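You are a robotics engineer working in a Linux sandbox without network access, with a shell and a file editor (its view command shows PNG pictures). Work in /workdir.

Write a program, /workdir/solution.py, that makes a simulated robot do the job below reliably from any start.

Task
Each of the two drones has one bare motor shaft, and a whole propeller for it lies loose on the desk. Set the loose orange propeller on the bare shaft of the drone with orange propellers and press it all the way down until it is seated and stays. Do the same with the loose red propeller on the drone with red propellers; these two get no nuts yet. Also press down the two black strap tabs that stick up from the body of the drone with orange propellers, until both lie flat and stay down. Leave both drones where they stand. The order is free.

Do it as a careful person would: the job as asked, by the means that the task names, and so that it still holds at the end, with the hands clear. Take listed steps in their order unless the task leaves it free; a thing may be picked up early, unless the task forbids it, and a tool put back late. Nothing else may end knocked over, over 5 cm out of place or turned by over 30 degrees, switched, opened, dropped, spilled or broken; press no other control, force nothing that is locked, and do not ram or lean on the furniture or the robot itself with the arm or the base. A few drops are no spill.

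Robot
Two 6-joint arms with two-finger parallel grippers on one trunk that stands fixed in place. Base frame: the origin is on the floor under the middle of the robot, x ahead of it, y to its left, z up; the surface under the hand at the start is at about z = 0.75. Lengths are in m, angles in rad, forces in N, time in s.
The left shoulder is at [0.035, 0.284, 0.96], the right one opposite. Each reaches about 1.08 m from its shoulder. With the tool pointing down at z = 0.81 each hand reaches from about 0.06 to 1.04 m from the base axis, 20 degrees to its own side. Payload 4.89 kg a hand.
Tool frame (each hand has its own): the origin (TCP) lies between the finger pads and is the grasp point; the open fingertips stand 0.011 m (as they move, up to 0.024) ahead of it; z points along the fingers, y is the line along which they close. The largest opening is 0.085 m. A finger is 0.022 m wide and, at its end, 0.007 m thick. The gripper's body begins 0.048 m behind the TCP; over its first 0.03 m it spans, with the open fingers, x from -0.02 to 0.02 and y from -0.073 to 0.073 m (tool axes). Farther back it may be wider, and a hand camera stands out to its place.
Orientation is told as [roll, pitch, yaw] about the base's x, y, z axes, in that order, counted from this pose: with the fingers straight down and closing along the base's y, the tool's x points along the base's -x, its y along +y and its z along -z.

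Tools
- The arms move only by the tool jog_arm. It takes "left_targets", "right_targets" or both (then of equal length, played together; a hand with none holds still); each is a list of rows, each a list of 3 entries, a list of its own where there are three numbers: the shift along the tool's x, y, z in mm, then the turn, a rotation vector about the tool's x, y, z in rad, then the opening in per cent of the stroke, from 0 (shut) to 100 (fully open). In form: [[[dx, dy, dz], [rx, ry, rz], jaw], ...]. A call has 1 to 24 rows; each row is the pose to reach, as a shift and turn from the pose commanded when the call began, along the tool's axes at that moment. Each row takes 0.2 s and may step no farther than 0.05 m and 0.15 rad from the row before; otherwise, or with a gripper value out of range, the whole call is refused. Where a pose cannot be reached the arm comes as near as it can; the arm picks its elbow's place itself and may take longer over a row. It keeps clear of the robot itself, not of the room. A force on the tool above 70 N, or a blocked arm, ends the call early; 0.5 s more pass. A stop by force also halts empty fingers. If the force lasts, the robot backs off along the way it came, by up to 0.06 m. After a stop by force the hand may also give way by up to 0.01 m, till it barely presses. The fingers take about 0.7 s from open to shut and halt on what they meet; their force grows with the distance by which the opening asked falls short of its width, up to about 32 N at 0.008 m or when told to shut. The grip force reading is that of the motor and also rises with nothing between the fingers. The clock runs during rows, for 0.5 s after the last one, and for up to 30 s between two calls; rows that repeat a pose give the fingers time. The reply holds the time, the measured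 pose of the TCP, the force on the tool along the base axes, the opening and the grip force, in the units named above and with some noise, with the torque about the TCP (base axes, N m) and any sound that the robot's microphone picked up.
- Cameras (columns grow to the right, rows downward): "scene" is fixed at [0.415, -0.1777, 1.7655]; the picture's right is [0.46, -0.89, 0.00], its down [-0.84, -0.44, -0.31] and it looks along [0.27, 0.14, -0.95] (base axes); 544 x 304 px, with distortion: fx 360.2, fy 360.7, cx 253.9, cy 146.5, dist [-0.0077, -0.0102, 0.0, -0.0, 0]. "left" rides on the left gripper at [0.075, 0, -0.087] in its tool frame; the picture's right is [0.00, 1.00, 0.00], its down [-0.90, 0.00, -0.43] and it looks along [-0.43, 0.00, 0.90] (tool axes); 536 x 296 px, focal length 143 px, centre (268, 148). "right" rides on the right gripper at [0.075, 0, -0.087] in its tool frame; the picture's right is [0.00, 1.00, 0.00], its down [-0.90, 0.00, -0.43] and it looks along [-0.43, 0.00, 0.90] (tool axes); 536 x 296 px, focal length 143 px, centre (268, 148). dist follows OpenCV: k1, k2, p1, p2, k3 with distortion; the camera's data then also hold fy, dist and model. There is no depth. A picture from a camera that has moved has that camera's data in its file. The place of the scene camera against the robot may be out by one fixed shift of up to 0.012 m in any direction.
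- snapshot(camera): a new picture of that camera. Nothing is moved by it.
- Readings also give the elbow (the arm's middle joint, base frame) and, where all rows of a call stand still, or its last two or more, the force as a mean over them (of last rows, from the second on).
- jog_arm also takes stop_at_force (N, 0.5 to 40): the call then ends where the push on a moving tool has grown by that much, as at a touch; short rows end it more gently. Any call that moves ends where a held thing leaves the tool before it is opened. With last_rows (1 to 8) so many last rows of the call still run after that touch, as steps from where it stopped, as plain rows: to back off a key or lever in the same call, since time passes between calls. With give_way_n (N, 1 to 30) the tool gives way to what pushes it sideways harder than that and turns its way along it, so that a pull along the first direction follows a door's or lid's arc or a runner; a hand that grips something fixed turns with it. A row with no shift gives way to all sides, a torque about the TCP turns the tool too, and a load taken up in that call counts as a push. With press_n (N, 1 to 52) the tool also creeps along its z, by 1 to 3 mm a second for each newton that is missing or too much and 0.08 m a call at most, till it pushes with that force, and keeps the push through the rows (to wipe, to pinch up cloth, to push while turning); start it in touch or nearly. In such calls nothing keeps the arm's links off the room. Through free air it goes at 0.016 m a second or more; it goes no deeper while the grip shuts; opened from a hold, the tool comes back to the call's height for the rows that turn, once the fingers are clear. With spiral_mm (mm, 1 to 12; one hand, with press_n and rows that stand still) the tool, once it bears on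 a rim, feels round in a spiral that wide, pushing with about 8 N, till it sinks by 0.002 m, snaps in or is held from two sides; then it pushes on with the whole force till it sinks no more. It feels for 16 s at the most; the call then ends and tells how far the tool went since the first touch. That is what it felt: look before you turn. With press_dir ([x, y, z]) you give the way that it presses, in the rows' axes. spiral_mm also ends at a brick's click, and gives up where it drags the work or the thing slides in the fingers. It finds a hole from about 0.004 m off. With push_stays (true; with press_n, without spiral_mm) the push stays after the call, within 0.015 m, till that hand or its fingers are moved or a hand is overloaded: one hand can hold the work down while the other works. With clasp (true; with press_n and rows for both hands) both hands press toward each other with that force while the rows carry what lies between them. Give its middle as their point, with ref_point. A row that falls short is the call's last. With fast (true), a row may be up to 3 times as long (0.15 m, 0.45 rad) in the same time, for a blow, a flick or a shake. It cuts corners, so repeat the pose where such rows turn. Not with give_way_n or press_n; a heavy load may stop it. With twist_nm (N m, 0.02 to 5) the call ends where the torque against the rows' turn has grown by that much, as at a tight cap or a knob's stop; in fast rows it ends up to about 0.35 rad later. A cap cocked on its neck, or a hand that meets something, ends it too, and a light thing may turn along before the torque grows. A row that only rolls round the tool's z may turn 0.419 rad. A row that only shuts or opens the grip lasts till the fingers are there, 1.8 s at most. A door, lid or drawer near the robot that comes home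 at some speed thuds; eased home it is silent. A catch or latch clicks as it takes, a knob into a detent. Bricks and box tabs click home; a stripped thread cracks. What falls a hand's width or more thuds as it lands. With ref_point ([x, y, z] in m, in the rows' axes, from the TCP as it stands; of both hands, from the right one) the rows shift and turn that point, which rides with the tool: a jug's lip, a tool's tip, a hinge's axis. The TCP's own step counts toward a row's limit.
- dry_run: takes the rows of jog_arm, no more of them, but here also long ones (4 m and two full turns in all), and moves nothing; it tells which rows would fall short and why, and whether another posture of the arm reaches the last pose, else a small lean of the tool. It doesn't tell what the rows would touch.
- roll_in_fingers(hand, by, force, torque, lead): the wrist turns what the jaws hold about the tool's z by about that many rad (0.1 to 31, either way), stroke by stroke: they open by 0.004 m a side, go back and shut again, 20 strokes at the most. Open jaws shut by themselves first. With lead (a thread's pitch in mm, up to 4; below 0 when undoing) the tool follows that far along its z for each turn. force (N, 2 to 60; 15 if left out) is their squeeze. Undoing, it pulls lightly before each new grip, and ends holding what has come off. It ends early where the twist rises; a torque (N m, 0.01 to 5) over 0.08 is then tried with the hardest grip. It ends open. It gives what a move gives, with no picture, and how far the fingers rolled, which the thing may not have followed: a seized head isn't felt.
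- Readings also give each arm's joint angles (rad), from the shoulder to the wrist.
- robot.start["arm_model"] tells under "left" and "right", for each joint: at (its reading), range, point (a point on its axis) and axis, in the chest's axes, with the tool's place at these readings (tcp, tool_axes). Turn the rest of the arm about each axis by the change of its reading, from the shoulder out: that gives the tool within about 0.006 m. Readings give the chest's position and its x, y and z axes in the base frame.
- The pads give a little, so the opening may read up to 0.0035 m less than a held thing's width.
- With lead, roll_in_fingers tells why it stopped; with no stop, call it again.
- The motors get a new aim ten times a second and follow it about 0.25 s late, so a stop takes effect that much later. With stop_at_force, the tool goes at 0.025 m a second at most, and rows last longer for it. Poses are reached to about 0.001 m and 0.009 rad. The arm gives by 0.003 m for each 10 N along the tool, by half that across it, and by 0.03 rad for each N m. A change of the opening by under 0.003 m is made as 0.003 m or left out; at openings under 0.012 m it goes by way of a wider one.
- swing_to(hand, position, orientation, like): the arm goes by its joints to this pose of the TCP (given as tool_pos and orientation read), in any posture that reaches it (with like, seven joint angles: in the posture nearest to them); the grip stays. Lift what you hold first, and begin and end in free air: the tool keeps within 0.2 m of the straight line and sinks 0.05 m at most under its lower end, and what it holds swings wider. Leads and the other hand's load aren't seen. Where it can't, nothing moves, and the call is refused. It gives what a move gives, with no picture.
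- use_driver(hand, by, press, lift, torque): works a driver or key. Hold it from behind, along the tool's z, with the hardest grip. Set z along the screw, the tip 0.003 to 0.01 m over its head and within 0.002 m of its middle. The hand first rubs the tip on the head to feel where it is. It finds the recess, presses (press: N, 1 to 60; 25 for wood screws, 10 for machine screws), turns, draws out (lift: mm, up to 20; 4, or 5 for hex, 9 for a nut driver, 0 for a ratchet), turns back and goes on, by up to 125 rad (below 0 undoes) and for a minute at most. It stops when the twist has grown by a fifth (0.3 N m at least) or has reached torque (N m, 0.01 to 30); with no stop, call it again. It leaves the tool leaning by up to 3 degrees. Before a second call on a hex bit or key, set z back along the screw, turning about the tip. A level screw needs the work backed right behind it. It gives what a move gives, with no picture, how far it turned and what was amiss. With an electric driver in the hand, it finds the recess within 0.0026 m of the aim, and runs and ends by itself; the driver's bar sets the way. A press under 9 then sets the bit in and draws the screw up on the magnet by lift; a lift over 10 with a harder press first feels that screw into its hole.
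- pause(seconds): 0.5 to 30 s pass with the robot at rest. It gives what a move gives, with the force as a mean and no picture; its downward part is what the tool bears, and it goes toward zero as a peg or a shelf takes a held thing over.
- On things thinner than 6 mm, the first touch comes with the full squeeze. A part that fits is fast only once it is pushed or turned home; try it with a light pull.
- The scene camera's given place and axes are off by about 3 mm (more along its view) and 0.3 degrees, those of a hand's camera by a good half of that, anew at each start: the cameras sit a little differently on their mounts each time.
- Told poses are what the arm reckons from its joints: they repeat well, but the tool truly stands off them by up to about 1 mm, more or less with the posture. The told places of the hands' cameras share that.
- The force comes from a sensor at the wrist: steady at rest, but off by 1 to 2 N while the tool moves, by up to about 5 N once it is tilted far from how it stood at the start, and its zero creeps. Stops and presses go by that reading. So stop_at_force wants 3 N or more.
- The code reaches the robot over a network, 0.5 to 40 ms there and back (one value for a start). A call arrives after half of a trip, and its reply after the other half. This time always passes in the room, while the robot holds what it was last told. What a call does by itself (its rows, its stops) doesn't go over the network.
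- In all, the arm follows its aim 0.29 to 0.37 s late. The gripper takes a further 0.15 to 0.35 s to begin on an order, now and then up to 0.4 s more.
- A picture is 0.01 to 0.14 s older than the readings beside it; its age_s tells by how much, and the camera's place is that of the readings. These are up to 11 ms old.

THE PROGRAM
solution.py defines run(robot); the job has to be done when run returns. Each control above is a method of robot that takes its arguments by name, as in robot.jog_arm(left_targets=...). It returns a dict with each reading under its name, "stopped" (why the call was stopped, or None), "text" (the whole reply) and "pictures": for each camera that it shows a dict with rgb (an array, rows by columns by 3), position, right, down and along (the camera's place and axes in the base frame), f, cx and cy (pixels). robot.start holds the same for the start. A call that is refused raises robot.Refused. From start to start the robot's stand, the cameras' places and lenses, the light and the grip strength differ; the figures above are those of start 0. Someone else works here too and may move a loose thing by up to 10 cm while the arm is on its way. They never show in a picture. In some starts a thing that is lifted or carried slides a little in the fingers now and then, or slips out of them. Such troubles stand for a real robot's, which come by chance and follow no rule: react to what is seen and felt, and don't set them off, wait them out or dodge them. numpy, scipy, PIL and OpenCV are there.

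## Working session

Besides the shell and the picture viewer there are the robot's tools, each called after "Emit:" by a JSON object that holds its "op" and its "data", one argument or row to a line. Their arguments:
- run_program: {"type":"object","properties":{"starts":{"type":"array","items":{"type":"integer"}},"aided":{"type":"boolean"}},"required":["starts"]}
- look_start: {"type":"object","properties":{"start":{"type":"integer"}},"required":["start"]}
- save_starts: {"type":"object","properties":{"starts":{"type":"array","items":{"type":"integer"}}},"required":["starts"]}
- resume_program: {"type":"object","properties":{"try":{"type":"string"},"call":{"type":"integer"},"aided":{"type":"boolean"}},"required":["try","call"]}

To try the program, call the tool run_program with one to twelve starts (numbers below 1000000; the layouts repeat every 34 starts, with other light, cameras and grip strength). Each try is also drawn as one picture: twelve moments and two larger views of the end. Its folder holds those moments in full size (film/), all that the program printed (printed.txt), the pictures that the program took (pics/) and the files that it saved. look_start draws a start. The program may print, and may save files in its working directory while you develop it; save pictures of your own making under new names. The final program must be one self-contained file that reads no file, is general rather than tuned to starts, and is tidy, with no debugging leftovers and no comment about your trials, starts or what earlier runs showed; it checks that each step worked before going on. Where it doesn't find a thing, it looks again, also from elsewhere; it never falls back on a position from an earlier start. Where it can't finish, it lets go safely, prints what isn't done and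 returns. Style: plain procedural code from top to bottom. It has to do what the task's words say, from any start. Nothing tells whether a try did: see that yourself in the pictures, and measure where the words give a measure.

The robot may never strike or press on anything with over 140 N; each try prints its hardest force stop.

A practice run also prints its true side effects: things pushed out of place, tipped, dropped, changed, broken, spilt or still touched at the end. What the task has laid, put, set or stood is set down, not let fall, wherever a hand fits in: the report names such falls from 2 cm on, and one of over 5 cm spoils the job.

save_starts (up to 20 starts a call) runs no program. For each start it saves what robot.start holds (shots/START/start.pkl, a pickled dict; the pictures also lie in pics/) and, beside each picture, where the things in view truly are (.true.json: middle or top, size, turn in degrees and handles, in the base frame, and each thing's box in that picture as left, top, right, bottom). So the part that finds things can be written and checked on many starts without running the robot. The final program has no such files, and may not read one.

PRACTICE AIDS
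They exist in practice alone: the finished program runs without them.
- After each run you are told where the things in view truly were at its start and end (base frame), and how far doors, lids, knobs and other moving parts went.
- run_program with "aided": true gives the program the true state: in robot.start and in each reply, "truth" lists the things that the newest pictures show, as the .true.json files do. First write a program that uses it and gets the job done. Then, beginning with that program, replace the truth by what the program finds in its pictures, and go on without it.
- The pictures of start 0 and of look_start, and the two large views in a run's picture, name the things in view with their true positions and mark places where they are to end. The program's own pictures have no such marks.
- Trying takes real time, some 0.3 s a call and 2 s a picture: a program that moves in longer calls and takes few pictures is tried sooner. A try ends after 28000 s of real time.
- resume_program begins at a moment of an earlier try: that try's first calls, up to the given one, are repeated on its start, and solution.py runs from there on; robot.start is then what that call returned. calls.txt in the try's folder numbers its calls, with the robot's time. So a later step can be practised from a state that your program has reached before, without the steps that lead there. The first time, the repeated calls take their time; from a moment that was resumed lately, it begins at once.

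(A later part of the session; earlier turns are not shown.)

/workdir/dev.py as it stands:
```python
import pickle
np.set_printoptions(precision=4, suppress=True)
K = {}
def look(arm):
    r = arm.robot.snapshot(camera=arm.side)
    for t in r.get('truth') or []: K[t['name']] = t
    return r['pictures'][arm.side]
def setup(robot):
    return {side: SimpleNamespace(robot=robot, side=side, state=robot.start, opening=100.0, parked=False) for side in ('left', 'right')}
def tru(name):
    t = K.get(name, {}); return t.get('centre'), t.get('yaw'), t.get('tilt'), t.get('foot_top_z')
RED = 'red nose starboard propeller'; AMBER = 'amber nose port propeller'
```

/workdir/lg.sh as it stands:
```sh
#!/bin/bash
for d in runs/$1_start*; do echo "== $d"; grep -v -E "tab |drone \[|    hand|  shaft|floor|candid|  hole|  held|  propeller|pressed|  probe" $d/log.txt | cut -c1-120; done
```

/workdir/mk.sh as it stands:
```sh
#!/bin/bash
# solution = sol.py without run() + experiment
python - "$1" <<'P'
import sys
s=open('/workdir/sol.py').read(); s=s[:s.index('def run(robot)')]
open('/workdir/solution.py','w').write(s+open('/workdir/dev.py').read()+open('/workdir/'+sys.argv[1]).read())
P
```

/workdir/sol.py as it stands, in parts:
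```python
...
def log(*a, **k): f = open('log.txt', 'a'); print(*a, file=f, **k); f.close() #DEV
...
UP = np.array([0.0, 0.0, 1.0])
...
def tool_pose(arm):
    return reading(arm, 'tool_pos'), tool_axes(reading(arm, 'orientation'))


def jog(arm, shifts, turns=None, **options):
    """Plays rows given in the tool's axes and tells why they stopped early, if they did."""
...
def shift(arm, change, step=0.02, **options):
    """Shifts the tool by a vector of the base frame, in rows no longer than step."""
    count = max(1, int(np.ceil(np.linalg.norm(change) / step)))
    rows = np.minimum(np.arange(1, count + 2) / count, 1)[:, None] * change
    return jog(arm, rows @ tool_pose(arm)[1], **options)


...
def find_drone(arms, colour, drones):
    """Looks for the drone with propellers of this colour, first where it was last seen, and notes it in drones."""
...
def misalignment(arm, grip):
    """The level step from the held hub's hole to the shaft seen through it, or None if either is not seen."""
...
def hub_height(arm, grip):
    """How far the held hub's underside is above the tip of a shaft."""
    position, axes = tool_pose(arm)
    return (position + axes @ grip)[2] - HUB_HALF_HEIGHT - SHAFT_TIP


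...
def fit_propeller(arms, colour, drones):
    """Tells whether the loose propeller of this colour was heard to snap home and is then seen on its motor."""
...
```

Emit:
{"op": "run_program", "data": {
  "starts": [19,20,21,22,23,24,25,26]
}}

```text
start 19: the program ran to its end; ended at 152 s after 96 calls; force stops 0; side effects: none; picture: runs/045_start19/film.png
truly, at the start (base frame, m): amber drone nose port motor middle [0.695, -0.205, 0.776], turned to -0.0 degrees (shut 0.0, open 360.0); red drone nose starboard motor middle [0.715, 0.209, 0.776], turned to 0.0 degrees (shut 0.0, open 360.0); amber drone nose strap tab middle [0.789, -0.075, 0.808], turned to 70.0 degrees (shut 0.0, open 70.0); amber drone tail strap tab middle [0.814, -0.201, 0.817], turned to 70.0 degrees (shut 0.0, open 70.0); amber nose port propeller middle [0.7, -0.396, 0.757], turned -90.0 degrees; amber drone nose battery strap middle [0.781, -0.13, 0.797], slid to -0.0 (shut -0.003, open 0.003); amber tail port propeller middle [0.818, -0.221, 0.788], turned -90.0 degrees; amber drone tail port motor middle [0.827, -0.228, 0.776], turned to -0.0 degrees (shut 0.0, open 360.0); amber drone tail battery strap middle [0.823, -0.146, 0.797], slid to -0.0 (shut -0.003, open 0.003); amber-propeller drone middle [0.775, -0.126, 0.777], turned -99.0 degrees; red nose port propeller middle [0.69, 0.019, 0.786], turned -89.0 degrees; red drone nose port motor middle [0.686, 0.031, 0.775], turned to 0.3 degrees (shut 0.0, open 360.0); red drone nose strap tab middle [0.777, 0.147, 0.796], turned to -0.0 degrees (shut 0.0, open 70.0); red drone nose battery strap middle [0.772, 0.122, 0.79], slid to -0.0 (shut -0.003, open 0.003); desk pad middle [0.775, -0.097, 0.751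], turned -89.0 degrees; amber nose starboard propeller middle [0.727, -0.012, 0.788], turned -90.0 degrees
truly, at the end (base frame, m): amber drone nose port motor middle [0.696, -0.207, 0.774], turned to -2.5 degrees (shut 0.0, open 360.0); red drone nose starboard motor middle [0.716, 0.209, 0.776], turned to 0.9 degrees (shut 0.0, open 360.0); amber drone nose strap tab middle [0.782, -0.106, 0.811], turned to -0.0 degrees (shut 0.0, open 70.0); amber drone tail strap tab middle [0.819, -0.167, 0.812], turned to -0.0 degrees (shut 0.0, open 70.0); drone video goggles middle [0.743, -0.592, 0.801], turned -20.0 degrees; amber nose port propeller middle [0.692, -0.222, 0.786], turned -102.0 degrees; red nose starboard propeller middle [0.716, 0.198, 0.786], turned -52.0 degrees; padded pouch middle [0.87, -0.377, 0.77]; propeller nut middle [0.829, -0.226, 0.798], turned -89.0 degrees; amber tail port propeller middle [0.819, -0.219, 0.79], turned -89.0 degrees; yellow battery black lead middle [0.893, 0.498, 0.758]; tied strap bundle middle [0.831, 0.247, 0.77], turned -88.0 degrees; amber drone tail port motor middle [0.829, -0.226, 0.778], turned to -0.0 degrees (shut 0.0, open 360.0); yellow battery red lead middle [0.901, 0.499, 0.762]; yellow battery plug middle [0.899, 0.424, 0.754], turned -180.0 degrees; red drone nose strap tab middle [0.777, 0.147, 0.796], turned to -0.0 degrees (shut 0.0, open 70.0)
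truly, parts that move: amber drone nose port motor turns from 0 (shut) to 360 (open) degrees: -0 at the start, -2.5 to -0 on the way, -2.5 at the end; red drone nose starboard motor turns from 0 (shut) to 360 (open) degrees: 0 at the start, 0 to 0.9 on the way, 0.9 at the end; amber drone nose strap tab turns from 0 (shut) to 70 (open) degrees: 70 at the start, -0 to 70 on the way, -0 at the end; amber drone tail strap tab turns from 0 (shut) to 70 (open) degrees: 70 at the start, -0 to 70 on the way, -0 at the end; amber drone nose battery strap slides from -3 (shut) to 3 (open) mm: -0 at the start, -0 to 0.3 on the way, 0.3 at the end; amber drone tail port motor turns from 0 (shut) to 360 (open) degrees: -0 at the start, -0 to -0 on the way, -0 at the end; amber drone tail battery strap slides from -3 (shut) to 3 (open) mm: -0 at the start, -0 to 0.2 on the way, 0.2 at the end; red drone nose port motor turns from 0 (shut) to 360 (open) degrees: 0.3 at the start, 0.3 to 0.3 on the way, 0.3 at the end
Both propellers are seated and both tabs lie flat.

start 20: the program ran to its end; ended at 157 s after 96 calls; force stops 0; side effects: none; picture: runs/045_start20/film.png
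truly, at the start (base frame, m): amber drone nose port motor middle [0.695, -0.155, 0.776], turned to -0.0 degrees (shut 0.0, open 360.0); red drone nose starboard motor middle [0.715, 0.259, 0.776], turned to 0.0 degrees (shut 0.0, open 360.0); amber drone nose strap tab middle [0.789, -0.025, 0.808], turned to 70.0 degrees (shut 0.0, open 70.0); amber drone tail strap tab middle [0.814, -0.151, 0.817], turned to 70.0 degrees (shut 0.0, open 70.0); amber nose port propeller middle [0.7, -0.346, 0.757], turned -90.0 degrees; red drone nose strap tab middle [0.777, 0.197, 0.796], turned to -0.0 degrees (shut 0.0, open 70.0); red drone nose battery strap middle [0.772, 0.172, 0.79], slid to -0.0 (shut -0.003, open 0.003); red nose port propeller middle [0.69, 0.069, 0.786], turned -89.0 degrees; red-propeller drone middle [0.767, 0.159, 0.777], turned -99.0 degrees; red drone nose port motor middle [0.686, 0.081, 0.775], turned to 0.3 degrees (shut 0.0, open 360.0); red nose starboard propeller middle [0.713, 0.421, 0.754], turned -90.0 degrees; padded pouch middle [0.87, -0.327, 0.77]; amber tail port propeller middle [0.818, -0.171, 0.788], turned -90.0 degrees; red drone tail battery strap middle [0.812, 0.14, 0.792], slid to -0.0 (shut -0.003, open 0.003); red drone tail strap tab middle [0.807, 0.115, 0.797], turned to -0.0 degrees (shut 0.0, open 70.0); drone video goggles middle [0.743, -0.542, 0.801], turned -20.0 degrees
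truly, at the end (base frame, m): amber drone nose port motor middle [0.699, -0.158, 0.776], turned to -3.9 degrees (shut 0.0, open 360.0); red drone nose starboard motor middle [0.718, 0.26, 0.776], turned to 11.7 degrees (shut 0.0, open 360.0); amber drone nose strap tab middle [0.784, -0.055, 0.81], turned to -0.0 degrees (shut 0.0, open 70.0); amber drone tail strap tab middle [0.822, -0.115, 0.81], turned to -0.0 degrees (shut 0.0, open 70.0); drone video goggles middle [0.743, -0.542, 0.801], turned -20.0 degrees; red nose starboard propeller middle [0.718, 0.249, 0.786], turned -56.0 degrees; tied strap bundle middle [0.831, 0.297, 0.77], turned -88.0 degrees; red drone nose strap tab middle [0.777, 0.196, 0.796], turned to -0.0 degrees (shut 0.0, open 70.0); amber nose port propeller middle [0.696, -0.173, 0.788], turned -100.0 degrees; padded pouch middle [0.87, -0.327, 0.77]; red drone nose battery strap middle [0.772, 0.171, 0.79], slid to -0.0 (shut -0.003, open 0.003); red tail starboard propeller middle [0.847, 0.245, 0.786], turned -92.0 degrees; yellow battery plug middle [0.899, 0.474, 0.754], turned -180.0 degrees; yellow battery black lead middle [0.893, 0.548, 0.758]; red-propeller drone middle [0.765, 0.158, 0.777], turned -102.0 degrees; red drone tail starboard motor middle [0.85, 0.233, 0.776], turned to 0.1 degrees (shut 0.0, open 360.0)
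truly, parts that move: amber drone nose port motor turns from 0 (shut) to 360 (open) degrees: -0 at the start, -3.9 to 0.1 on the way, -3.9 at the end; red drone nose starboard motor turns from 0 (shut) to 360 (open) degrees: 0 at the start, 0 to 12.9 on the way, 11.7 at the end; amber drone nose strap tab turns from 0 (shut) to 70 (open) degrees: 70 at the start, -0 to 70 on the way, -0 at the end; amber drone tail strap tab turns from 0 (shut) to 70 (open) degrees: 70 at the start, -0 to 70 on the way, -0 at the end; red drone nose strap tab turns from 0 (shut) to 70 (open) degrees: -0 at the start, -0 to -0 on the way, -0 at the end; red drone nose battery strap slides from -3 (shut) to 3 (open) mm: -0 at the start, -0 to -0 on the way, -0 at the end; red drone nose port motor turns from 0 (shut) to 360 (open) degrees: 0.3 at the start, 0.3 to 0.3 on the way, 0.3 at the end; red drone tail battery strap slides from -3 (shut) to 3 (open) mm: -0 at the start, -0 to -0 on the way, -0 at the end
Both propellers are seated and both tabs lie flat.

start 21: the program ran to its end; ended at 179 s after 122 calls; force stops 0; side effects: none; picture: runs/045_start21/film.png
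truly, at the start (base frame, m): amber drone nose port motor middle [0.745, -0.205, 0.776], turned to -0.0 degrees (shut 0.0, open 360.0); red drone nose starboard motor middle [0.765, 0.209, 0.776], turned to 0.0 degrees (shut 0.0, open 360.0); amber drone nose strap tab middle [0.839, -0.075, 0.808], turned to 70.0 degrees (shut 0.0, open 70.0); amber drone tail strap tab middle [0.864, -0.201, 0.817], turned to 70.0 degrees (shut 0.0, open 70.0); amber nose port propeller middle [0.75, -0.396, 0.757], turned -90.0 degrees; drone video goggles middle [0.793, -0.592, 0.801], turned -20.0 degrees; red nose port propeller middle [0.74, 0.019, 0.786], turned -89.0 degrees; red drone nose port motor middle [0.736, 0.031, 0.775], turned to 0.3 degrees (shut 0.0, open 360.0); amber tail port propeller middle [0.868, -0.221, 0.788], turned -90.0 degrees; padded pouch middle [0.92, -0.377, 0.77]; amber drone tail port motor middle [0.877, -0.228, 0.776], turned to -0.0 degrees (shut 0.0, open 360.0); red drone nose strap tab middle [0.827, 0.147, 0.796], turned to -0.0 degrees (shut 0.0, open 70.0); red drone nose battery strap middle [0.822, 0.122, 0.79], slid to -0.0 (shut -0.003, open 0.003); red-propeller drone middle [0.817, 0.109, 0.777], turned -99.0 degrees; amber drone nose battery strap middle [0.831, -0.13, 0.797], slid to -0.0 (shut -0.003, open 0.003); red nose starboard propeller middle [0.763, 0.371, 0.754], turned -90.0 degrees
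truly, at the end (base frame, m): amber drone nose port motor middle [0.746, -0.206, 0.774], turned to 13.9 degrees (shut 0.0, open 360.0); red drone nose starboard motor middle [0.766, 0.21, 0.776], turned to 1.1 degrees (shut 0.0, open 360.0); amber drone nose strap tab middle [0.833, -0.105, 0.811], turned to -0.0 degrees (shut 0.0, open 70.0); amber drone tail strap tab middle [0.868, -0.166, 0.812], turned to -0.0 degrees (shut 0.0, open 70.0); drone video goggles middle [0.793, -0.592, 0.801], turned -20.0 degrees; amber nose port propeller middle [0.742, -0.221, 0.786], turned -102.0 degrees; red nose starboard propeller middle [0.766, 0.198, 0.786], turned -52.0 degrees; padded pouch middle [0.92, -0.377, 0.77]; propeller nut middle [0.878, -0.225, 0.798], turned -89.0 degrees; amber tail port propeller middle [0.869, -0.219, 0.79], turned -89.0 degrees; amber drone tail port motor middle [0.879, -0.225, 0.778], turned to -0.0 degrees (shut 0.0, open 360.0)
truly, parts that move: amber drone nose port motor turns from 0 (shut) to 360 (open) degrees: -0 at the start, -0 to 16.6 on the way, 13.9 at the end; red drone nose starboard motor turns from 0 (shut) to 360 (open) degrees: 0 at the start, 0 to 1.1 on the way, 1.1 at the end; amber drone nose strap tab turns from 0 (shut) to 70 (open) degrees: 70 at the start, -0 to 70 on the way, -0 at the end; amber drone tail strap tab turns from 0 (shut) to 70 (open) degrees: 70 at the start, -0 to 70 on the way, -0 at the end; red drone nose port motor turns from 0 (shut) to 360 (open) degrees: 0.3 at the start, 0.3 to 0.3 on the way, 0.3 at the end; amber drone tail port motor turns from 0 (shut) to 360 (open) degrees: -0 at the start, -0 to -0 on the way, -0 at the end; red drone nose strap tab turns from 0 (shut) to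 70 (open) degrees: -0 at the start, -0 to -0 on the way, -0 at the end; red drone nose battery strap slides from -3 (shut) to 3 (open) mm: -0 at the start, -0 to -0 on the way, -0 at the end
Both propellers are seated and both tabs lie flat.

start 22: the program ran to its end; ended at 166 s after 108 calls; force stops 0; side effects: none; picture: runs/045_start22/film.png
truly, at the start (base frame, m): amber drone nose port motor middle [0.695, -0.205, 0.776], turned to -0.0 degrees (shut 0.0, open 360.0); red drone nose starboard motor middle [0.715, 0.209, 0.776], turned to 0.0 degrees (shut 0.0, open 360.0); amber drone nose strap tab middle [0.789, -0.075, 0.808], turned to 70.0 degrees (shut 0.0, open 70.0); amber drone tail strap tab middle [0.814, -0.201, 0.817], turned to 70.0 degrees (shut 0.0, open 70.0); red drone nose strap tab middle [0.777, 0.147, 0.796], turned to -0.0 degrees (shut 0.0, open 70.0); red drone nose battery strap middle [0.772, 0.122, 0.79], slid to -0.0 (shut -0.003, open 0.003); propeller nut middle [0.686, 0.03, 0.793], turned -89.0 degrees; amber nose port propeller middle [0.7, -0.396, 0.757], turned -90.0 degrees; red nose port propeller middle [0.69, 0.019, 0.786], turned -89.0 degrees; red drone nose port motor middle [0.686, 0.031, 0.775], turned to 0.3 degrees (shut 0.0, open 360.0); red-propeller drone middle [0.767, 0.109, 0.777], turned -99.0 degrees; red drone tail battery strap middle [0.811, 0.09, 0.792], slid to -0.0 (shut -0.003, open 0.003); red drone tail strap tab middle [0.807, 0.065, 0.797], turned to -0.0 degrees (shut 0.0, open 70.0); amber tail port propeller middle [0.818, -0.221, 0.788], turned -90.0 degrees; amber nose starboard propeller middle [0.727, -0.012, 0.788], turned -90.0 degrees; red drone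 power socket middle [0.865, 0.099, 0.807], turned to 8.0 degrees (shut -15.0, open 45.0)
truly, at the end (base frame, m): amber drone nose port motor middle [0.697, -0.207, 0.776], turned to 5.9 degrees (shut 0.0, open 360.0); red drone nose starboard motor middle [0.719, 0.21, 0.776], turned to 6.8 degrees (shut 0.0, open 360.0); amber drone nose strap tab middle [0.784, -0.106, 0.81], turned to -0.0 degrees (shut 0.0, open 70.0); amber drone tail strap tab middle [0.821, -0.166, 0.81], turned to -0.0 degrees (shut 0.0, open 70.0); drone video goggles middle [0.743, -0.592, 0.801], turned -20.0 degrees; amber nose port propeller middle [0.693, -0.222, 0.788], turned -103.0 degrees; red nose starboard propeller middle [0.719, 0.198, 0.786], turned -53.0 degrees; padded pouch middle [0.87, -0.377, 0.77]; propeller nut middle [0.831, -0.225, 0.795], turned -88.0 degrees; amber tail port propeller middle [0.821, -0.219, 0.788], turned -88.0 degrees; tied strap bundle middle [0.831, 0.247, 0.77], turned -88.0 degrees; yellow battery black lead middle [0.893, 0.498, 0.758]; yellow battery red lead middle [0.901, 0.499, 0.762]; amber drone tail port motor middle [0.831, -0.225, 0.776], turned to -0.0 degrees (shut 0.0, open 360.0); yellow battery plug middle [0.899, 0.424, 0.754], turned -180.0 degrees; red drone nose strap tab middle [0.777, 0.146, 0.796], turned to -0.0 degrees (shut 0.0, open 70.0)
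truly, parts that move: amber drone nose port motor turns from 0 (shut) to 360 (open) degrees: -0 at the start, -0 to 8.8 on the way, 5.9 at the end; red drone nose starboard motor turns from 0 (shut) to 360 (open) degrees: 0 at the start, 0 to 8.2 on the way, 6.8 at the end; amber drone nose strap tab turns from 0 (shut) to 70 (open) degrees: 70 at the start, -0 to 70 on the way, -0 at the end; amber drone tail strap tab turns from 0 (shut) to 70 (open) degrees: 70 at the start, -0 to 70 on the way, -0 at the end; red drone nose strap tab turns from 0 (shut) to 70 (open) degrees: -0 at the start, -0 to -0 on the way, -0 at the end; red drone nose battery strap slides from -3 (shut) to 3 (open) mm: -0 at the start, -0 to -0 on the way, -0 at the end; red drone nose port motor turns from 0 (shut) to 360 (open) degrees: 0.3 at the start, 0.3 to 0.3 on the way, 0.3 at the end; red drone tail battery strap slides from -3 (shut) to 3 (open) mm: -0 at the start, -0 to -0 on the way, 0 at the end
Both propellers are seated and both tabs lie flat.

start 23: the program ran to its end; ended at 269 s after 198 calls; force stops 0; side effects: none; picture: runs/045_start23/film.png
truly, at the start (base frame, m): amber drone nose port motor middle [0.745, -0.205, 0.776], turned to -0.0 degrees (shut 0.0, open 360.0); red drone nose starboard motor middle [0.765, 0.209, 0.776], turned to 0.0 degrees (shut 0.0, open 360.0); amber drone nose strap tab middle [0.839, -0.075, 0.808], turned to 70.0 degrees (shut 0.0, open 70.0); amber drone tail strap tab middle [0.864, -0.201, 0.817], turned to 70.0 degrees (shut 0.0, open 70.0); red drone nose strap tab middle [0.827, 0.147, 0.796], turned to -0.0 degrees (shut 0.0, open 70.0); red drone nose battery strap middle [0.822, 0.122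, 0.79], slid to -0.0 (shut -0.003, open 0.003); red nose port propeller middle [0.74, 0.019, 0.786], turned -89.0 degrees; red-propeller drone middle [0.817, 0.109, 0.777], turned -99.0 degrees; red drone nose port motor middle [0.736, 0.031, 0.775], turned to 0.3 degrees (shut 0.0, open 360.0); amber nose port propeller middle [0.75, -0.396, 0.757], turned -90.0 degrees; red drone tail battery strap middle [0.861, 0.09, 0.792], slid to -0.0 (shut -0.003, open 0.003); red drone tail strap tab middle [0.857, 0.065, 0.797], turned to -0.0 degrees (shut 0.0, open 70.0); red tail starboard propeller middle [0.894, 0.199, 0.786], turned -90.0 degrees; red drone tail starboard motor middle [0.897, 0.187, 0.776], turned to -0.3 degrees (shut 0.0, open 360.0); tied strap bundle middle [0.881, 0.246, 0.77], turned -88.0 degrees; amber nose starboard propeller middle [0.777, -0.012, 0.788], turned -90.0 degrees
truly, at the end (base frame, m): amber drone nose port motor middle [0.746, -0.207, 0.774], turned to 19.2 degrees (shut 0.0, open 360.0); red drone nose starboard motor middle [0.767, 0.209, 0.776], turned to 0.3 degrees (shut 0.0, open 360.0); amber drone nose strap tab middle [0.832, -0.106, 0.811], turned to -0.0 degrees (shut 0.0, open 70.0); amber drone tail strap tab middle [0.869, -0.167, 0.812], turned to -0.0 degrees (shut 0.0, open 70.0); drone video goggles middle [0.793, -0.592, 0.801], turned -20.0 degrees; amber nose port propeller middle [0.742, -0.222, 0.786], turned -102.0 degrees; red nose starboard propeller middle [0.766, 0.198, 0.786], turned -57.0 degrees; padded pouch middle [0.92, -0.377, 0.77]; propeller nut middle [0.879, -0.226, 0.798], turned -88.0 degrees; amber tail port propeller middle [0.869, -0.219, 0.79], turned -88.0 degrees; tied strap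 bundle middle [0.881, 0.247, 0.77], turned -88.0 degrees
truly, parts that move: amber drone nose port motor turns from 0 (shut) to 360 (open) degrees: -0 at the start, -0 to 20.7 on the way, 19.2 at the end; red drone nose starboard motor turns from 0 (shut) to 360 (open) degrees: 0 at the start, 0 to 0.4 on the way, 0.3 at the end; amber drone nose strap tab turns from 0 (shut) to 70 (open) degrees: 70 at the start, -0 to 70 on the way, -0 at the end; amber drone tail strap tab turns from 0 (shut) to 70 (open) degrees: 70 at the start, -0 to 70 on the way, -0 at the end; red drone nose strap tab turns from 0 (shut) to 70 (open) degrees: -0 at the start, -0 to -0 on the way, -0 at the end; red drone nose battery strap slides from -3 (shut) to 3 (open) mm: -0 at the start, -0 to -0 on the way, -0 at the end; red drone nose port motor turns from 0 (shut) to 360 (open) degrees: 0.3 at the start, 0.3 to 0.3 on the way, 0.3 at the end; red drone tail battery strap slides from -3 (shut) to 3 (open) mm: -0 at the start, -0.1 to -0 on the way, -0.1 at the end
Both propellers are seated and both tabs lie flat.

start 24: the program ran to its end; ended at 307 s after 202 calls; force stops 0; side effects: none; picture: runs/045_start24/film.png
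truly, at the start (base frame, m): amber drone nose port motor middle [0.695, -0.205, 0.776], turned to -0.0 degrees (shut 0.0, open 360.0); red drone nose starboard motor middle [0.715, 0.209, 0.776], turned to 0.0 degrees (shut 0.0, open 360.0); amber drone nose strap tab middle [0.789, -0.075, 0.808], turned to 70.0 degrees (shut 0.0, open 70.0); amber drone tail strap tab middle [0.814, -0.201, 0.817], turned to 70.0 degrees (shut 0.0, open 70.0); amber nose port propeller middle [0.7, -0.396, 0.757], turned -90.0 degrees; amber tail port propeller middle [0.818, -0.221, 0.788], turned -90.0 degrees; amber drone nose battery strap middle [0.781, -0.13, 0.797], slid to -0.0 (shut -0.003, open 0.003); red nose port propeller middle [0.69, 0.019, 0.786], turned -89.0 degrees; amber drone tail port motor middle [0.827, -0.228, 0.776], turned to -0.0 degrees (shut 0.0, open 360.0); amber drone tail battery strap middle [0.823, -0.146, 0.797], slid to -0.0 (shut -0.003, open 0.003); red drone nose port motor middle [0.686, 0.031, 0.775], turned to 0.3 degrees (shut 0.0, open 360.0); red drone nose strap tab middle [0.777, 0.147, 0.796], turned to -0.0 degrees (shut 0.0, open 70.0); amber-propeller drone middle [0.775, -0.126, 0.777], turned -99.0 degrees; red drone nose battery strap middle [0.772, 0.122, 0.79], slid to -0.0 (shut -0.003, open 0.003); amber drone power socket middle [0.871, -0.149, 0.805], turned to 32.0 degrees (shut -15.0, open 45.0); red-propeller drone middle [0.767, 0.109, 0.777], turned -99.0 degrees
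truly, at the end (base frame, m): amber drone nose port motor middle [0.691, -0.201, 0.776], turned to -2.6 degrees (shut 0.0, open 360.0); red drone nose starboard motor middle [0.719, 0.21, 0.776], turned to 4.6 degrees (shut 0.0, open 360.0); amber drone nose strap tab middle [0.784, -0.106, 0.81], turned to -0.0 degrees (shut 0.0, open 70.0); amber drone tail strap tab middle [0.817, -0.169, 0.81], turned to -0.0 degrees (shut 0.0, open 70.0); drone video goggles middle [0.743, -0.592, 0.801], turned -20.0 degrees; amber nose port propeller middle [0.686, -0.216, 0.788], turned -105.0 degrees; red nose starboard propeller middle [0.719, 0.199, 0.786], turned -52.0 degrees; padded pouch middle [0.87, -0.377, 0.77]; propeller nut middle [0.823, -0.229, 0.795], turned -92.0 degrees; amber tail port propeller middle [0.813, -0.221, 0.788], turned -92.0 degrees; amber drone tail port motor middle [0.823, -0.229, 0.776], turned to -0.0 degrees (shut 0.0, open 360.0); yellow battery black lead middle [0.893, 0.498, 0.758]; tied strap bundle middle [0.831, 0.247, 0.77], turned -88.0 degrees; yellow battery red lead middle [0.901, 0.499, 0.762]; yellow battery plug middle [0.899, 0.424, 0.754], turned -180.0 degrees; red drone nose strap tab middle [0.777, 0.146, 0.796], turned to -0.0 degrees (shut 0.0, open 70.0)
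truly, parts that move: amber drone nose port motor turns from 0 (shut) to 360 (open) degrees: -0 at the start, -3.7 to 3.6 on the way, -2.6 at the end; red drone nose starboard motor turns from 0 (shut) to 360 (open) degrees: 0 at the start, 0 to 4.6 on the way, 4.6 at the end; amber drone nose strap tab turns from 0 (shut) to 70 (open) degrees: 70 at the start, -0 to 70 on the way, -0 at the end; amber drone tail strap tab turns from 0 (shut) to 70 (open) degrees: 70 at the start, -0 to 70 on the way, -0 at the end; amber drone nose battery strap slides from -3 (shut) to 3 (open) mm: -0 at the start, -0 to 0.3 on the way, 0.3 at the end; amber drone tail port motor turns from 0 (shut) to 360 (open) degrees: -0 at the start, -0 to -0 on the way, -0 at the end; amber drone tail battery strap slides from -3 (shut) to 3 (open) mm: -0 at the start, -0 to 0.6 on the way, 0.6 at the end; red drone nose port motor turns from 0 (shut) to 360 (open) degrees: 0.3 at the start, 0.3 to 0.3 on the way, 0.3 at the end
Both propellers are seated and both tabs lie flat.

start 25: the program ran to its end; ended at 156 s after 101 calls; force stops 0; side effects: none; picture: runs/045_start25/film.png
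truly, at the start (base frame, m): amber drone nose port motor middle [0.745, -0.205, 0.776], turned to -0.0 degrees (shut 0.0, open 360.0); red drone nose starboard motor middle [0.765, 0.209, 0.776], turned to 0.0 degrees (shut 0.0, open 360.0); amber drone nose strap tab middle [0.839, -0.075, 0.808], turned to 70.0 degrees (shut 0.0, open 70.0); amber drone tail strap tab middle [0.864, -0.201, 0.817], turned to 70.0 degrees (shut 0.0, open 70.0); red nose starboard propeller middle [0.763, 0.371, 0.754], turned -90.0 degrees; red drone nose strap tab middle [0.827, 0.147, 0.796], turned to -0.0 degrees (shut 0.0, open 70.0); red drone nose battery strap middle [0.822, 0.122, 0.79], slid to -0.0 (shut -0.003, open 0.003); tied strap bundle middle [0.881, 0.246, 0.77], turned -88.0 degrees; red tail starboard propeller middle [0.894, 0.199, 0.786], turned -90.0 degrees; red-propeller drone middle [0.817, 0.109, 0.777], turned -99.0 degrees; red drone tail starboard motor middle [0.897, 0.187, 0.776], turned to -0.3 degrees (shut 0.0, open 360.0); red drone tail battery strap middle [0.861, 0.09, 0.792], slid to -0.0 (shut -0.003, open 0.003); amber nose port propeller middle [0.75, -0.396, 0.757], turned -90.0 degrees; red nose port propeller middle [0.74, 0.019, 0.786], turned -89.0 degrees; red drone tail strap tab middle [0.857, 0.065, 0.797], turned to -0.0 degrees (shut 0.0, open 70.0); red drone power socket middle [0.915, 0.099, 0.807], turned to 8.0 degrees (shut -15.0, open 45.0)
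truly, at the end (base frame, m): amber drone nose port motor middle [0.746, -0.206, 0.774], turned to -0.5 degrees (shut 0.0, open 360.0); red drone nose starboard motor middle [0.766, 0.209, 0.776], turned to 0.2 degrees (shut 0.0, open 360.0); amber drone nose strap tab middle [0.833, -0.106, 0.811], turned to -0.0 degrees (shut 0.0, open 70.0); amber drone tail strap tab middle [0.868, -0.167, 0.812], turned to -0.0 degrees (shut 0.0, open 70.0); drone video goggles middle [0.793, -0.592, 0.801], turned -20.0 degrees; amber nose port propeller middle [0.742, -0.221, 0.786], turned -101.0 degrees; red nose starboard propeller middle [0.765, 0.198, 0.786], turned -58.0 degrees; padded pouch middle [0.92, -0.377, 0.77]; propeller nut middle [0.878, -0.226, 0.798], turned -89.0 degrees; amber tail port propeller middle [0.869, -0.219, 0.79], turned -89.0 degrees; tied strap bundle middle [0.881, 0.247, 0.77], turned -88.0 degrees
truly, parts that move: amber drone nose port motor turns from 0 (shut) to 360 (open) degrees: -0 at the start, -0.5 to 1.9 on the way, -0.5 at the end; red drone nose starboard motor turns from 0 (shut) to 360 (open) degrees: 0 at the start, 0 to 0.2 on the way, 0.2 at the end; amber drone nose strap tab turns from 0 (shut) to 70 (open) degrees: 70 at the start, -0 to 70 on the way, -0 at the end; amber drone tail strap tab turns from 0 (shut) to 70 (open) degrees: 70 at the start, -0 to 70 on the way, -0 at the end; red drone nose strap tab turns from 0 (shut) to 70 (open) degrees: -0 at the start, -0 to -0 on the way, -0 at the end; red drone nose battery strap slides from -3 (shut) to 3 (open) mm: -0 at the start, -0 to -0 on the way, -0 at the end; red drone tail starboard motor turns from 0 (shut) to 360 (open) degrees: -0.3 at the start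, -0.3 to 0.3 on the way, 0.3 at the end; red drone tail battery strap slides from -3 (shut) to 3 (open) mm: -0 at the start, -0 to -0 on the way, -0 at the end
Both propellers are seated and both tabs lie flat.

start 26: the program ran to its end; ended at 178 s after 110 calls; force stops 0; side effects: none; picture: runs/045_start26/film.png
truly, at the start (base frame, m): amber drone nose port motor middle [0.695, -0.205, 0.776], turned to -0.0 degrees (shut 0.0, open 360.0); red drone nose starboard motor middle [0.715, 0.209, 0.776], turned to 0.0 degrees (shut 0.0, open 360.0); amber drone nose strap tab middle [0.789, -0.075, 0.808], turned to 70.0 degrees (shut 0.0, open 70.0); amber drone tail strap tab middle [0.814, -0.201, 0.817], turned to 70.0 degrees (shut 0.0, open 70.0); amber nose port propeller middle [0.7, -0.396, 0.757], turned -90.0 degrees; amber drone nose battery strap middle [0.781, -0.13, 0.797], slid to -0.0 (shut -0.003, open 0.003); amber tail port propeller middle [0.818, -0.221, 0.788], turned -90.0 degrees; amber drone tail port motor middle [0.827, -0.228, 0.776], turned to -0.0 degrees (shut 0.0, open 360.0); amber drone tail battery strap middle [0.823, -0.146, 0.797], slid to -0.0 (shut -0.003, open 0.003); amber-propeller drone middle [0.775, -0.126, 0.777], turned -99.0 degrees; red nose port propeller middle [0.69, 0.019, 0.786], turned -89.0 degrees; red drone nose port motor middle [0.686, 0.031, 0.775], turned to 0.3 degrees (shut 0.0, open 360.0); amber drone power socket middle [0.871, -0.149, 0.805], turned to 32.0 degrees (shut -15.0, open 45.0); desk pad middle [0.775, -0.097, 0.751], turned -89.0 degrees; amber nose starboard propeller middle [0.727, -0.012, 0.788], turned -90.0 degrees; amber drone power wires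 middle [0.86, -0.141, 0.787], turned to -0.0 degrees (shut -10.0, open 10.0)
truly, at the end (base frame, m): amber drone nose port motor middle [0.695, -0.206, 0.774], turned to 9.6 degrees (shut 0.0, open 360.0); red drone nose starboard motor middle [0.717, 0.209, 0.776], turned to 0.2 degrees (shut 0.0, open 360.0); amber drone nose strap tab middle [0.782, -0.107, 0.811], turned to -0.0 degrees (shut 0.0, open 70.0); amber drone tail strap tab middle [0.818, -0.168, 0.812], turned to -0.0 degrees (shut 0.0, open 70.0); drone video goggles middle [0.743, -0.592, 0.801], turned -20.0 degrees; amber nose port propeller middle [0.691, -0.222, 0.786], turned -102.0 degrees; red nose starboard propeller middle [0.716, 0.198, 0.786], turned -54.0 degrees; padded pouch middle [0.87, -0.377, 0.77]; propeller nut middle [0.828, -0.227, 0.798], turned -89.0 degrees; amber tail port propeller middle [0.818, -0.22, 0.79], turned -89.0 degrees; amber drone tail port motor middle [0.828, -0.227, 0.778], turned to -0.0 degrees (shut 0.0, open 360.0); tied strap bundle middle [0.831, 0.247, 0.77], turned -88.0 degrees; yellow battery black lead middle [0.893, 0.498, 0.758]; yellow battery red lead middle [0.901, 0.499, 0.762]; yellow battery plug middle [0.899, 0.424, 0.754], turned -180.0 degrees; red drone nose strap tab middle [0.777, 0.147, 0.796], turned to -0.0 degrees (shut 0.0, open 70.0)
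truly, parts that move: amber drone nose port motor turns from 0 (shut) to 360 (open) degrees: -0 at the start, -0 to 15.3 on the way, 9.6 at the end; red drone nose starboard motor turns from 0 (shut) to 360 (open) degrees: 0 at the start, 0 to 0.6 on the way, 0.2 at the end; amber drone nose strap tab turns from 0 (shut) to 70 (open) degrees: 70 at the start, -0 to 70 on the way, -0 at the end; amber drone tail strap tab turns from 0 (shut) to 70 (open) degrees: 70 at the start, -0 to 70 on the way, -0 at the end; amber drone nose battery strap slides from -3 (shut) to 3 (open) mm: -0 at the start, -0 to 0.1 on the way, 0.1 at the end; amber drone tail port motor turns from 0 (shut) to 360 (open) degrees: -0 at the start, -0 to -0 on the way, -0 at the end; amber drone tail battery strap slides from -3 (shut) to 3 (open) mm: -0 at the start, -0 to 0.2 on the way, 0.2 at the end; red drone nose port motor turns from 0 (shut) to 360 (open) degrees: 0.3 at the start, 0.3 to 0.3 on the way, 0.3 at the end
Both propellers are seated and both tabs lie flat.
```

```bash
cd /workdir && ./lg.sh 045; grep -c probe runs/045*/log.txt
```

```text
== runs/045_start19
  press 20 corner -15.9 True 0.0137
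  press 20 corner -18.0 True 0.0137
== runs/045_start20
  press 20 corner -16.5 True 0.0133
  press 20 corner -18.3 True 0.0137
== runs/045_start21
  press 20 corner -15.5 True 0.0137
  press 20 corner -17.4 True 0.0137
== runs/045_start22
  press 20 corner -15.6 True 0.0136
  press 20 corner -19.6 True 0.0131
== runs/045_start23
  press 20 corner -15.7 True 0.0136
  press 20 corner -17.4 True 0.0136
== runs/045_start24
  STOP stopped in row 5 (right hand): the held thing left the tool; the commanded pose is now the measured one [ 0.6973 
  tilted [ 0.695 -0.212  0.8  ] 45 0.74 3
  blade [ 0.69  -0.246  0.767] taken 0.7785 0.0015 [0.5 0.2 0.1] 37.6
  set down [ 0.6964 -0.4179  0.778 ] 0.0015 : the force on the t
  tilted [ 0.765 -0.243  0.788] 84 0.43 1
  STOP stopped in row 1 (right hand): the held thing left the tool; the commanded pose is now the measured one [ 0.6925 
  tilted [ 0.767 -0.244  0.78 ] 86 0.43 1
  press 20 corner -16.0 True 0.0136
  press 20 corner -17.8 True 0.0136
== runs/045_start25
  press 20 corner -16.5 True 0.0137
  press 20 corner -16.7 True 0.0137
== runs/045_start26
  press 20 corner -15.7 True 0.0137
  press 20 corner -17.6 True 0.0137
runs/045_start19/log.txt:2
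runs/045_start20/log.txt:2
runs/045_start21/log.txt:6
runs/045_start22/log.txt:4
runs/045_start23/log.txt:13
runs/045_start24/log.txt:6
runs/045_start25/log.txt:3
runs/045_start26/log.txt:4
```

```bash
cd /workdir && grep -E "shaft|held|hand|probe|press " runs/045_start23/log.txt | cut -c1-110 | head -64
```

```text
  shaft [ 747.1 -206.9  797.5] [ 0.2 -0.1] 0.46 0.94
  held [3.3 1.7] 0.0136 20.6
    hand [180.84 268.9 ] 0.0136    bore [0.6  0.16] 0.54 z 6.6
    hand [180.85 268.84] 0.0136    bore [-0.22  0.04] 0.65 z 5.5
    hand [180.85 268.92] 0.0136    bore [0.49 0.29] 0.48 z 2.2
  probe right depth 2.5 False
    hand [180.87 268.89] 0.0136    bore [1.27 1.  ] 0.26 z 6.9
    hand [180.83 268.89] 0.0136    bore [0.38 0.4 ] 0.22 z 4.9
    hand [180.88 268.76] 0.0136    bore [0.16 0.22] 0.28 z 1.8
  probe right depth 2.1 False
    hand [180.93 268.66] 0.0136    bore [0.84 0.38] 0.24 z 6.9
    hand [180.96 268.74] 0.0136    bore [0.16 0.07] 0.29 z 5.0
    hand [180.96 268.75] 0.0136    bore [ 0.07 -0.02] 0.4 z 2.1
  probe right depth 2.2 False
    hand [180.99 268.69] 0.0136    bore [0.18 0.24] 0.31 z 6.5
    hand [180.97 268.7 ] 0.0136    bore [0.09 0.  ] 0.29 z 4.6
    hand [180.95 268.69] 0.0136    bore [0.36 0.42] 0.36 z 2.7
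  probe right depth 2.3 False
    hand [181.02 268.77] 0.0136    bore [-0.22  0.71] 0.42 z 6.3
    hand [180.87 268.75] 0.0136    bore [0.02 0.16] 0.47 z 5.1
    hand [180.86 268.69] 0.0136    bore [0.07 0.07] 0.52 z 2.2
  probe right depth 2.2 False
    hand [180.89 268.8 ] 0.0136    bore [-0.04  0.07] 0.42 z 6.3
    hand [180.88 268.78] 0.0136    bore [-0.02  0.18] 0.46 z 5.1
    hand [180.85 268.73] 0.0136    bore [0.13 0.04] 0.57 z 2.3
  probe right depth 2.2 False
    hand [180.87 268.69] 0.0136    bore [-0.11 -0.09] 0.41 z 6.5
    hand [180.87 268.67] 0.0136    bore [-0.13 -0.04] 0.48 z 4.4
    hand [180.86 268.69] 0.0136    bore [0.   0.07] 0.55 z 2.5
  probe right depth 2.3 False
    hand [180.98 268.69] 0.0136    bore [-0.02  0.33] 0.52 z 6.5
    hand [180.86 268.63] 0.0136    bore [0.09 0.42] 0.48 z 4.6
    hand [180.86 268.63] 0.0136    bore [0.07 0.31] 0.55 z 2.5
  probe right depth 2.3 False
  shaft [ 746.8 -207.4  797.5] [-0.1  0. ] 0.45 0.93
  held [3.2 1.6] 0.0136 19.5
    hand [180.83 268.84] 0.0136    bore [-0.53  0.33] 0.66 z 6.7
    hand [180.83 268.89] 0.0136    bore [ 0.36 -0.53] 0.59 z 4.7
    hand [180.84 268.89] 0.0136    bore [0.44 0.33] 0.52 z 2.8
  probe right depth 2.3 False
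    hand [180.93 268.89] 0.0136    bore [-0.4  -0.07] 0.57 z 6.8
    hand [180.85 268.83] 0.0136    bore [0.49 0.07] 0.48 z 4.8
    hand [180.87 268.71] 0.0136    bore [-0.27 -0.07] 0.61 z 2.6
  probe right depth 2.4 False
    hand [180.87 268.83] 0.0136    bore [-0.07 -0.22] 0.56 z 6.7
    hand [180.87 268.86] 0.0136    bore [-0.02 -0.24] 0.68 z 4.8
    hand [180.88 268.84] 0.0136    bore [-0.04 -0.22] 0.74 z 2.7
  probe right depth 11.0 True
    hand [180.75 268.72] 0.0136    bore [-0.11  0.07] 0.91 z -11.0
  press 20 corner -15.7 True 0.0136
  shaft [766.7 209.5 797.5] [0.1 0.3] 0.71 0.73
  held [2.2 2.4] 0.0136 18.2
    hand [181.3  267.03] 0.0136    bore [-0.09  0.31] 0.49 z 6.9
    hand [181.35 267.06] 0.0136    bore [-0.04  0.24] 0.5 z 4.7
    hand [181.37 267.23] 0.0136    bore [ 0.02 -0.73] 0.5 z 3.0
  probe left depth 1.2 False
    hand [181.21 267.19] 0.0136    bore [0.6  0.18] 0.42 z 6.4
    hand [181.39 267.08] 0.0136    bore [-0.49  0.09] 0.46 z 5.2
    hand [181.23 267.16] 0.0136    bore [0.4  0.16] 0.46 z 2.0
  probe left depth 10.3 True
    hand [181.32 267.07] 0.0136    bore [-0.02  0.  ] 0.4 z -10.3
  press 20 corner -17.4 True 0.0136
```

```bash
cd /workdir && cat > e34.py <<'E'
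def thread_onto(arm, grip):
    rng = np.random.default_rng(1)
    for k in range(30):
        bias = np.r_[rng.uniform(-0.0005, 0.0005, 2), 0]
        step = misalignment(arm, grip)
        for height in (0.0048, 0.0025):
            if step is not None:
                shift(arm, step + bias + (height - hub_height(arm, grip)) * UP, 0.005)
                step = misalignment(arm, grip)
        if step is None: return False
        p0, a0 = tool_pose(arm); h0 = p0 + a0 @ grip
        depths = np.arange(0.0012, hub_height(arm, grip) + 0.0105, 0.0012)
        stopped = jog(arm, (step + bias - depths[:, None] * UP) @ tool_pose(arm)[1], stop_at_force=3)
        p1, a1 = tool_pose(arm); h1 = p1 + a1 @ grip
        hit = (not stopped) or hub_height(arm, grip) < -0.008
        after = misalignment(arm, grip) if hit else None
        log('P', arm.side, *np.round(1000 * np.r_[step[:2], bias[:2], (h1 - h0)[:2], -hub_height(arm, grip)], 2), int(hit), *([np.nan] * 2 if after is None else np.round(after[:2] * 1000, 2)))
        if hit and k > 24: return True
        shift(arm, (0.007 - hub_height(arm, grip)) * UP, 0.002)
    return False
ATTEMPTS = 2
def run(robot):
    arms = setup(robot); drones = {}
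    find_drone(arms, 'orange', drones); find_drone(arms, 'red', drones)
    for colour in ('orange', 'red'): print(colour, fit_propeller(arms, colour, drones))
E
./mk.sh e34.py
```

```text
(no output)
```

Emit:
{"op": "run_program", "data": {
  "starts": [23,21],
  "aided": true
}}

```text
start 23: the program ran to its end; ended at 485 s after 485 calls; force stops 0; side effects: none; picture: runs/046_start23/film.png
truly, at the start (base frame, m): amber drone nose port motor middle [0.745, -0.205, 0.776], turned to -0.0 degrees (shut 0.0, open 360.0); red drone nose starboard motor middle [0.765, 0.209, 0.776], turned to 0.0 degrees (shut 0.0, open 360.0); amber drone nose strap tab middle [0.839, -0.075, 0.808], turned to 70.0 degrees (shut 0.0, open 70.0); amber drone tail strap tab middle [0.864, -0.201, 0.817], turned to 70.0 degrees (shut 0.0, open 70.0); red drone nose strap tab middle [0.827, 0.147, 0.796], turned to -0.0 degrees (shut 0.0, open 70.0); red drone nose battery strap middle [0.822, 0.122, 0.79], slid to -0.0 (shut -0.003, open 0.003); red nose port propeller middle [0.74, 0.019, 0.786], turned -89.0 degrees; red-propeller drone middle [0.817, 0.109, 0.777], turned -99.0 degrees; red drone nose port motor middle [0.736, 0.031, 0.775], turned to 0.3 degrees (shut 0.0, open 360.0); amber nose port propeller middle [0.75, -0.396, 0.757], turned -90.0 degrees; red drone tail battery strap middle [0.861, 0.09, 0.792], slid to -0.0 (shut -0.003, open 0.003); red drone tail strap tab middle [0.857, 0.065, 0.797], turned to -0.0 degrees (shut 0.0, open 70.0); red tail starboard propeller middle [0.894, 0.199, 0.786], turned -90.0 degrees; red drone tail starboard motor middle [0.897, 0.187, 0.776], turned to -0.3 degrees (shut 0.0, open 360.0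); tied strap bundle middle [0.881, 0.246, 0.77], turned -88.0 degrees; amber nose starboard propeller middle [0.777, -0.012, 0.788], turned -90.0 degrees
truly, at the end (base frame, m): amber drone nose port motor middle [0.747, -0.208, 0.774], turned to 46.0 degrees (shut 0.0, open 360.0); red drone nose starboard motor middle [0.766, 0.209, 0.776], turned to -1.5 degrees (shut 0.0, open 360.0); amber drone nose strap tab middle [0.833, -0.073, 0.809], turned to 70.0 degrees (shut 0.0, open 70.0); amber drone tail strap tab middle [0.864, -0.198, 0.819], turned to 70.0 degrees (shut 0.0, open 70.0); red drone power socket middle [0.915, 0.098, 0.807], turned to 8.0 degrees (shut -15.0, open 45.0); red drone tail strap tab middle [0.856, 0.064, 0.797], turned to -0.0 degrees (shut 0.0, open 70.0); red drone tail battery strap middle [0.861, 0.089, 0.792], slid to -0.0001 (shut -0.003, open 0.003); red drone nose strap tab middle [0.827, 0.147, 0.796], turned to -0.0 degrees (shut 0.0, open 70.0); red drone nose battery strap middle [0.822, 0.122, 0.79], slid to -0.0 (shut -0.003, open 0.003); red drone power wires middle [0.904, 0.092, 0.788], turned to -0.1 degrees (shut -10.0, open 10.0); red tail starboard propeller middle [0.895, 0.198, 0.786], turned -91.0 degrees; red tail port propeller middle [0.862, 0.02, 0.786], turned -89.0 degrees; red-propeller drone middle [0.816, 0.108, 0.777], turned -100.0 degrees; red drone tail starboard motor middle [0.898, 0.185, 0.776], turned to -0.0 degrees (shut 0.0, open 360.0); red drone tail port motor middle [0.867, 0.008, 0.776], turned to 1.4 degrees (shut 0.0, open 360.0); propeller nut middle [0.734, 0.032, 0.793], turned -88.0 degrees
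truly, parts that move: amber drone nose port motor turns from 0 (shut) to 360 (open) degrees: -0 at the start, -0 to 50.4 on the way, 46 at the end; red drone nose starboard motor turns from 0 (shut) to 360 (open) degrees: 0 at the start, -1.6 to 1.4 on the way, -1.5 at the end; amber drone nose strap tab turns from 0 (shut) to 70 (open) degrees: 70 at the start, 70 to 70 on the way, 70 at the end; amber drone tail strap tab turns from 0 (shut) to 70 (open) degrees: 70 at the start, 70 to 70 on the way, 70 at the end; red drone nose strap tab turns from 0 (shut) to 70 (open) degrees: -0 at the start, -0 to -0 on the way, -0 at the end; red drone nose battery strap slides from -3 (shut) to 3 (open) mm: -0 at the start, -0 to -0 on the way, -0 at the end; red drone nose port motor turns from 0 (shut) to 360 (open) degrees: 0.3 at the start, 0.3 to 0.3 on the way, 0.3 at the end; red drone tail battery strap slides from -3 (shut) to 3 (open) mm: -0 at the start, -0.1 to -0 on the way, -0.1 at the end
orange True
red True

start 21: the program ran to its end; ended at 697 s after 708 calls; force stops 0; side effects: none; picture: runs/046_start21/film.png
truly, at the start (base frame, m): amber drone nose port motor middle [0.745, -0.205, 0.776], turned to -0.0 degrees (shut 0.0, open 360.0); red drone nose starboard motor middle [0.765, 0.209, 0.776], turned to 0.0 degrees (shut 0.0, open 360.0); amber drone nose strap tab middle [0.839, -0.075, 0.808], turned to 70.0 degrees (shut 0.0, open 70.0); amber drone tail strap tab middle [0.864, -0.201, 0.817], turned to 70.0 degrees (shut 0.0, open 70.0); amber nose port propeller middle [0.75, -0.396, 0.757], turned -90.0 degrees; drone video goggles middle [0.793, -0.592, 0.801], turned -20.0 degrees; red nose port propeller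 middle [0.74, 0.019, 0.786], turned -89.0 degrees; red drone nose port motor middle [0.736, 0.031, 0.775], turned to 0.3 degrees (shut 0.0, open 360.0); amber tail port propeller middle [0.868, -0.221, 0.788], turned -90.0 degrees; padded pouch middle [0.92, -0.377, 0.77]; amber drone tail port motor middle [0.877, -0.228, 0.776], turned to -0.0 degrees (shut 0.0, open 360.0); red drone nose strap tab middle [0.827, 0.147, 0.796], turned to -0.0 degrees (shut 0.0, open 70.0); red drone nose battery strap middle [0.822, 0.122, 0.79], slid to -0.0 (shut -0.003, open 0.003); red-propeller drone middle [0.817, 0.109, 0.777], turned -99.0 degrees; amber drone nose battery strap middle [0.831, -0.13, 0.797], slid to -0.0 (shut -0.003, open 0.003); red nose starboard propeller middle [0.763, 0.371, 0.754], turned -90.0 degrees
truly, at the end (base frame, m): amber drone nose port motor middle [0.748, -0.21, 0.774], turned to 152.3 degrees (shut 0.0, open 360.0); red drone nose starboard motor middle [0.768, 0.21, 0.776], turned to -8.2 degrees (shut 0.0, open 360.0); amber drone nose strap tab middle [0.831, -0.072, 0.809], turned to 70.0 degrees (shut 0.0, open 70.0); amber drone tail strap tab middle [0.865, -0.196, 0.819], turned to 70.0 degrees (shut 0.0, open 70.0); red drone power socket middle [0.915, 0.096, 0.807], turned to 8.0 degrees (shut -15.0, open 45.0); red drone tail strap tab middle [0.856, 0.063, 0.797], turned to -0.0 degrees (shut 0.0, open 70.0); red drone tail battery strap middle [0.861, 0.089, 0.792], slid to -0.0001 (shut -0.003, open 0.003); red drone nose strap tab middle [0.828, 0.146, 0.796], turned to -0.0 degrees (shut 0.0, open 70.0); red drone nose battery strap middle [0.823, 0.122, 0.79], slid to -0.0001 (shut -0.003, open 0.003); red drone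 power wires middle [0.904, 0.091, 0.788], turned to -0.2 degrees (shut -10.0, open 10.0); red tail starboard propeller middle [0.897, 0.197, 0.786], turned -91.0 degrees; red tail port propeller middle [0.861, 0.019, 0.786], turned -90.0 degrees; red-propeller drone middle [0.817, 0.108, 0.777], turned -101.0 degrees; red drone tail starboard motor middle [0.9, 0.184, 0.776], turned to 0.3 degrees (shut 0.0, open 360.0); red drone tail port motor middle [0.866, 0.008, 0.776], turned to 1.4 degrees (shut 0.0, open 360.0); amber tail starboard propeller middle [0.899, -0.053, 0.792], turned -83.0 degrees
truly, parts that move: amber drone nose port motor turns from 0 (shut) to 360 (open) degrees: -0 at the start, -0 to 155.2 on the way, 152.3 at the end; red drone nose starboard motor turns from 0 (shut) to 360 (open) degrees: 0 at the start, -8.3 to 0.4 on the way, -8.2 at the end; amber drone nose strap tab turns from 0 (shut) to 70 (open) degrees: 70 at the start, 70 to 70 on the way, 70 at the end; amber drone tail strap tab turns from 0 (shut) to 70 (open) degrees: 70 at the start, 70 to 70 on the way, 70 at the end; red drone nose port motor turns from 0 (shut) to 360 (open) degrees: 0.3 at the start, 0.3 to 0.3 on the way, 0.3 at the end; amber drone tail port motor turns from 0 (shut) to 360 (open) degrees: -0 at the start, -0 to -0 on the way, -0 at the end; red drone nose strap tab turns from 0 (shut) to 70 (open) degrees: -0 at the start, -0 to -0 on the way, -0 at the end; red drone nose battery strap slides from -3 (shut) to 3 (open) mm: -0 at the start, -0.1 to -0 on the way, -0.1 at the end
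orange False
red True
```

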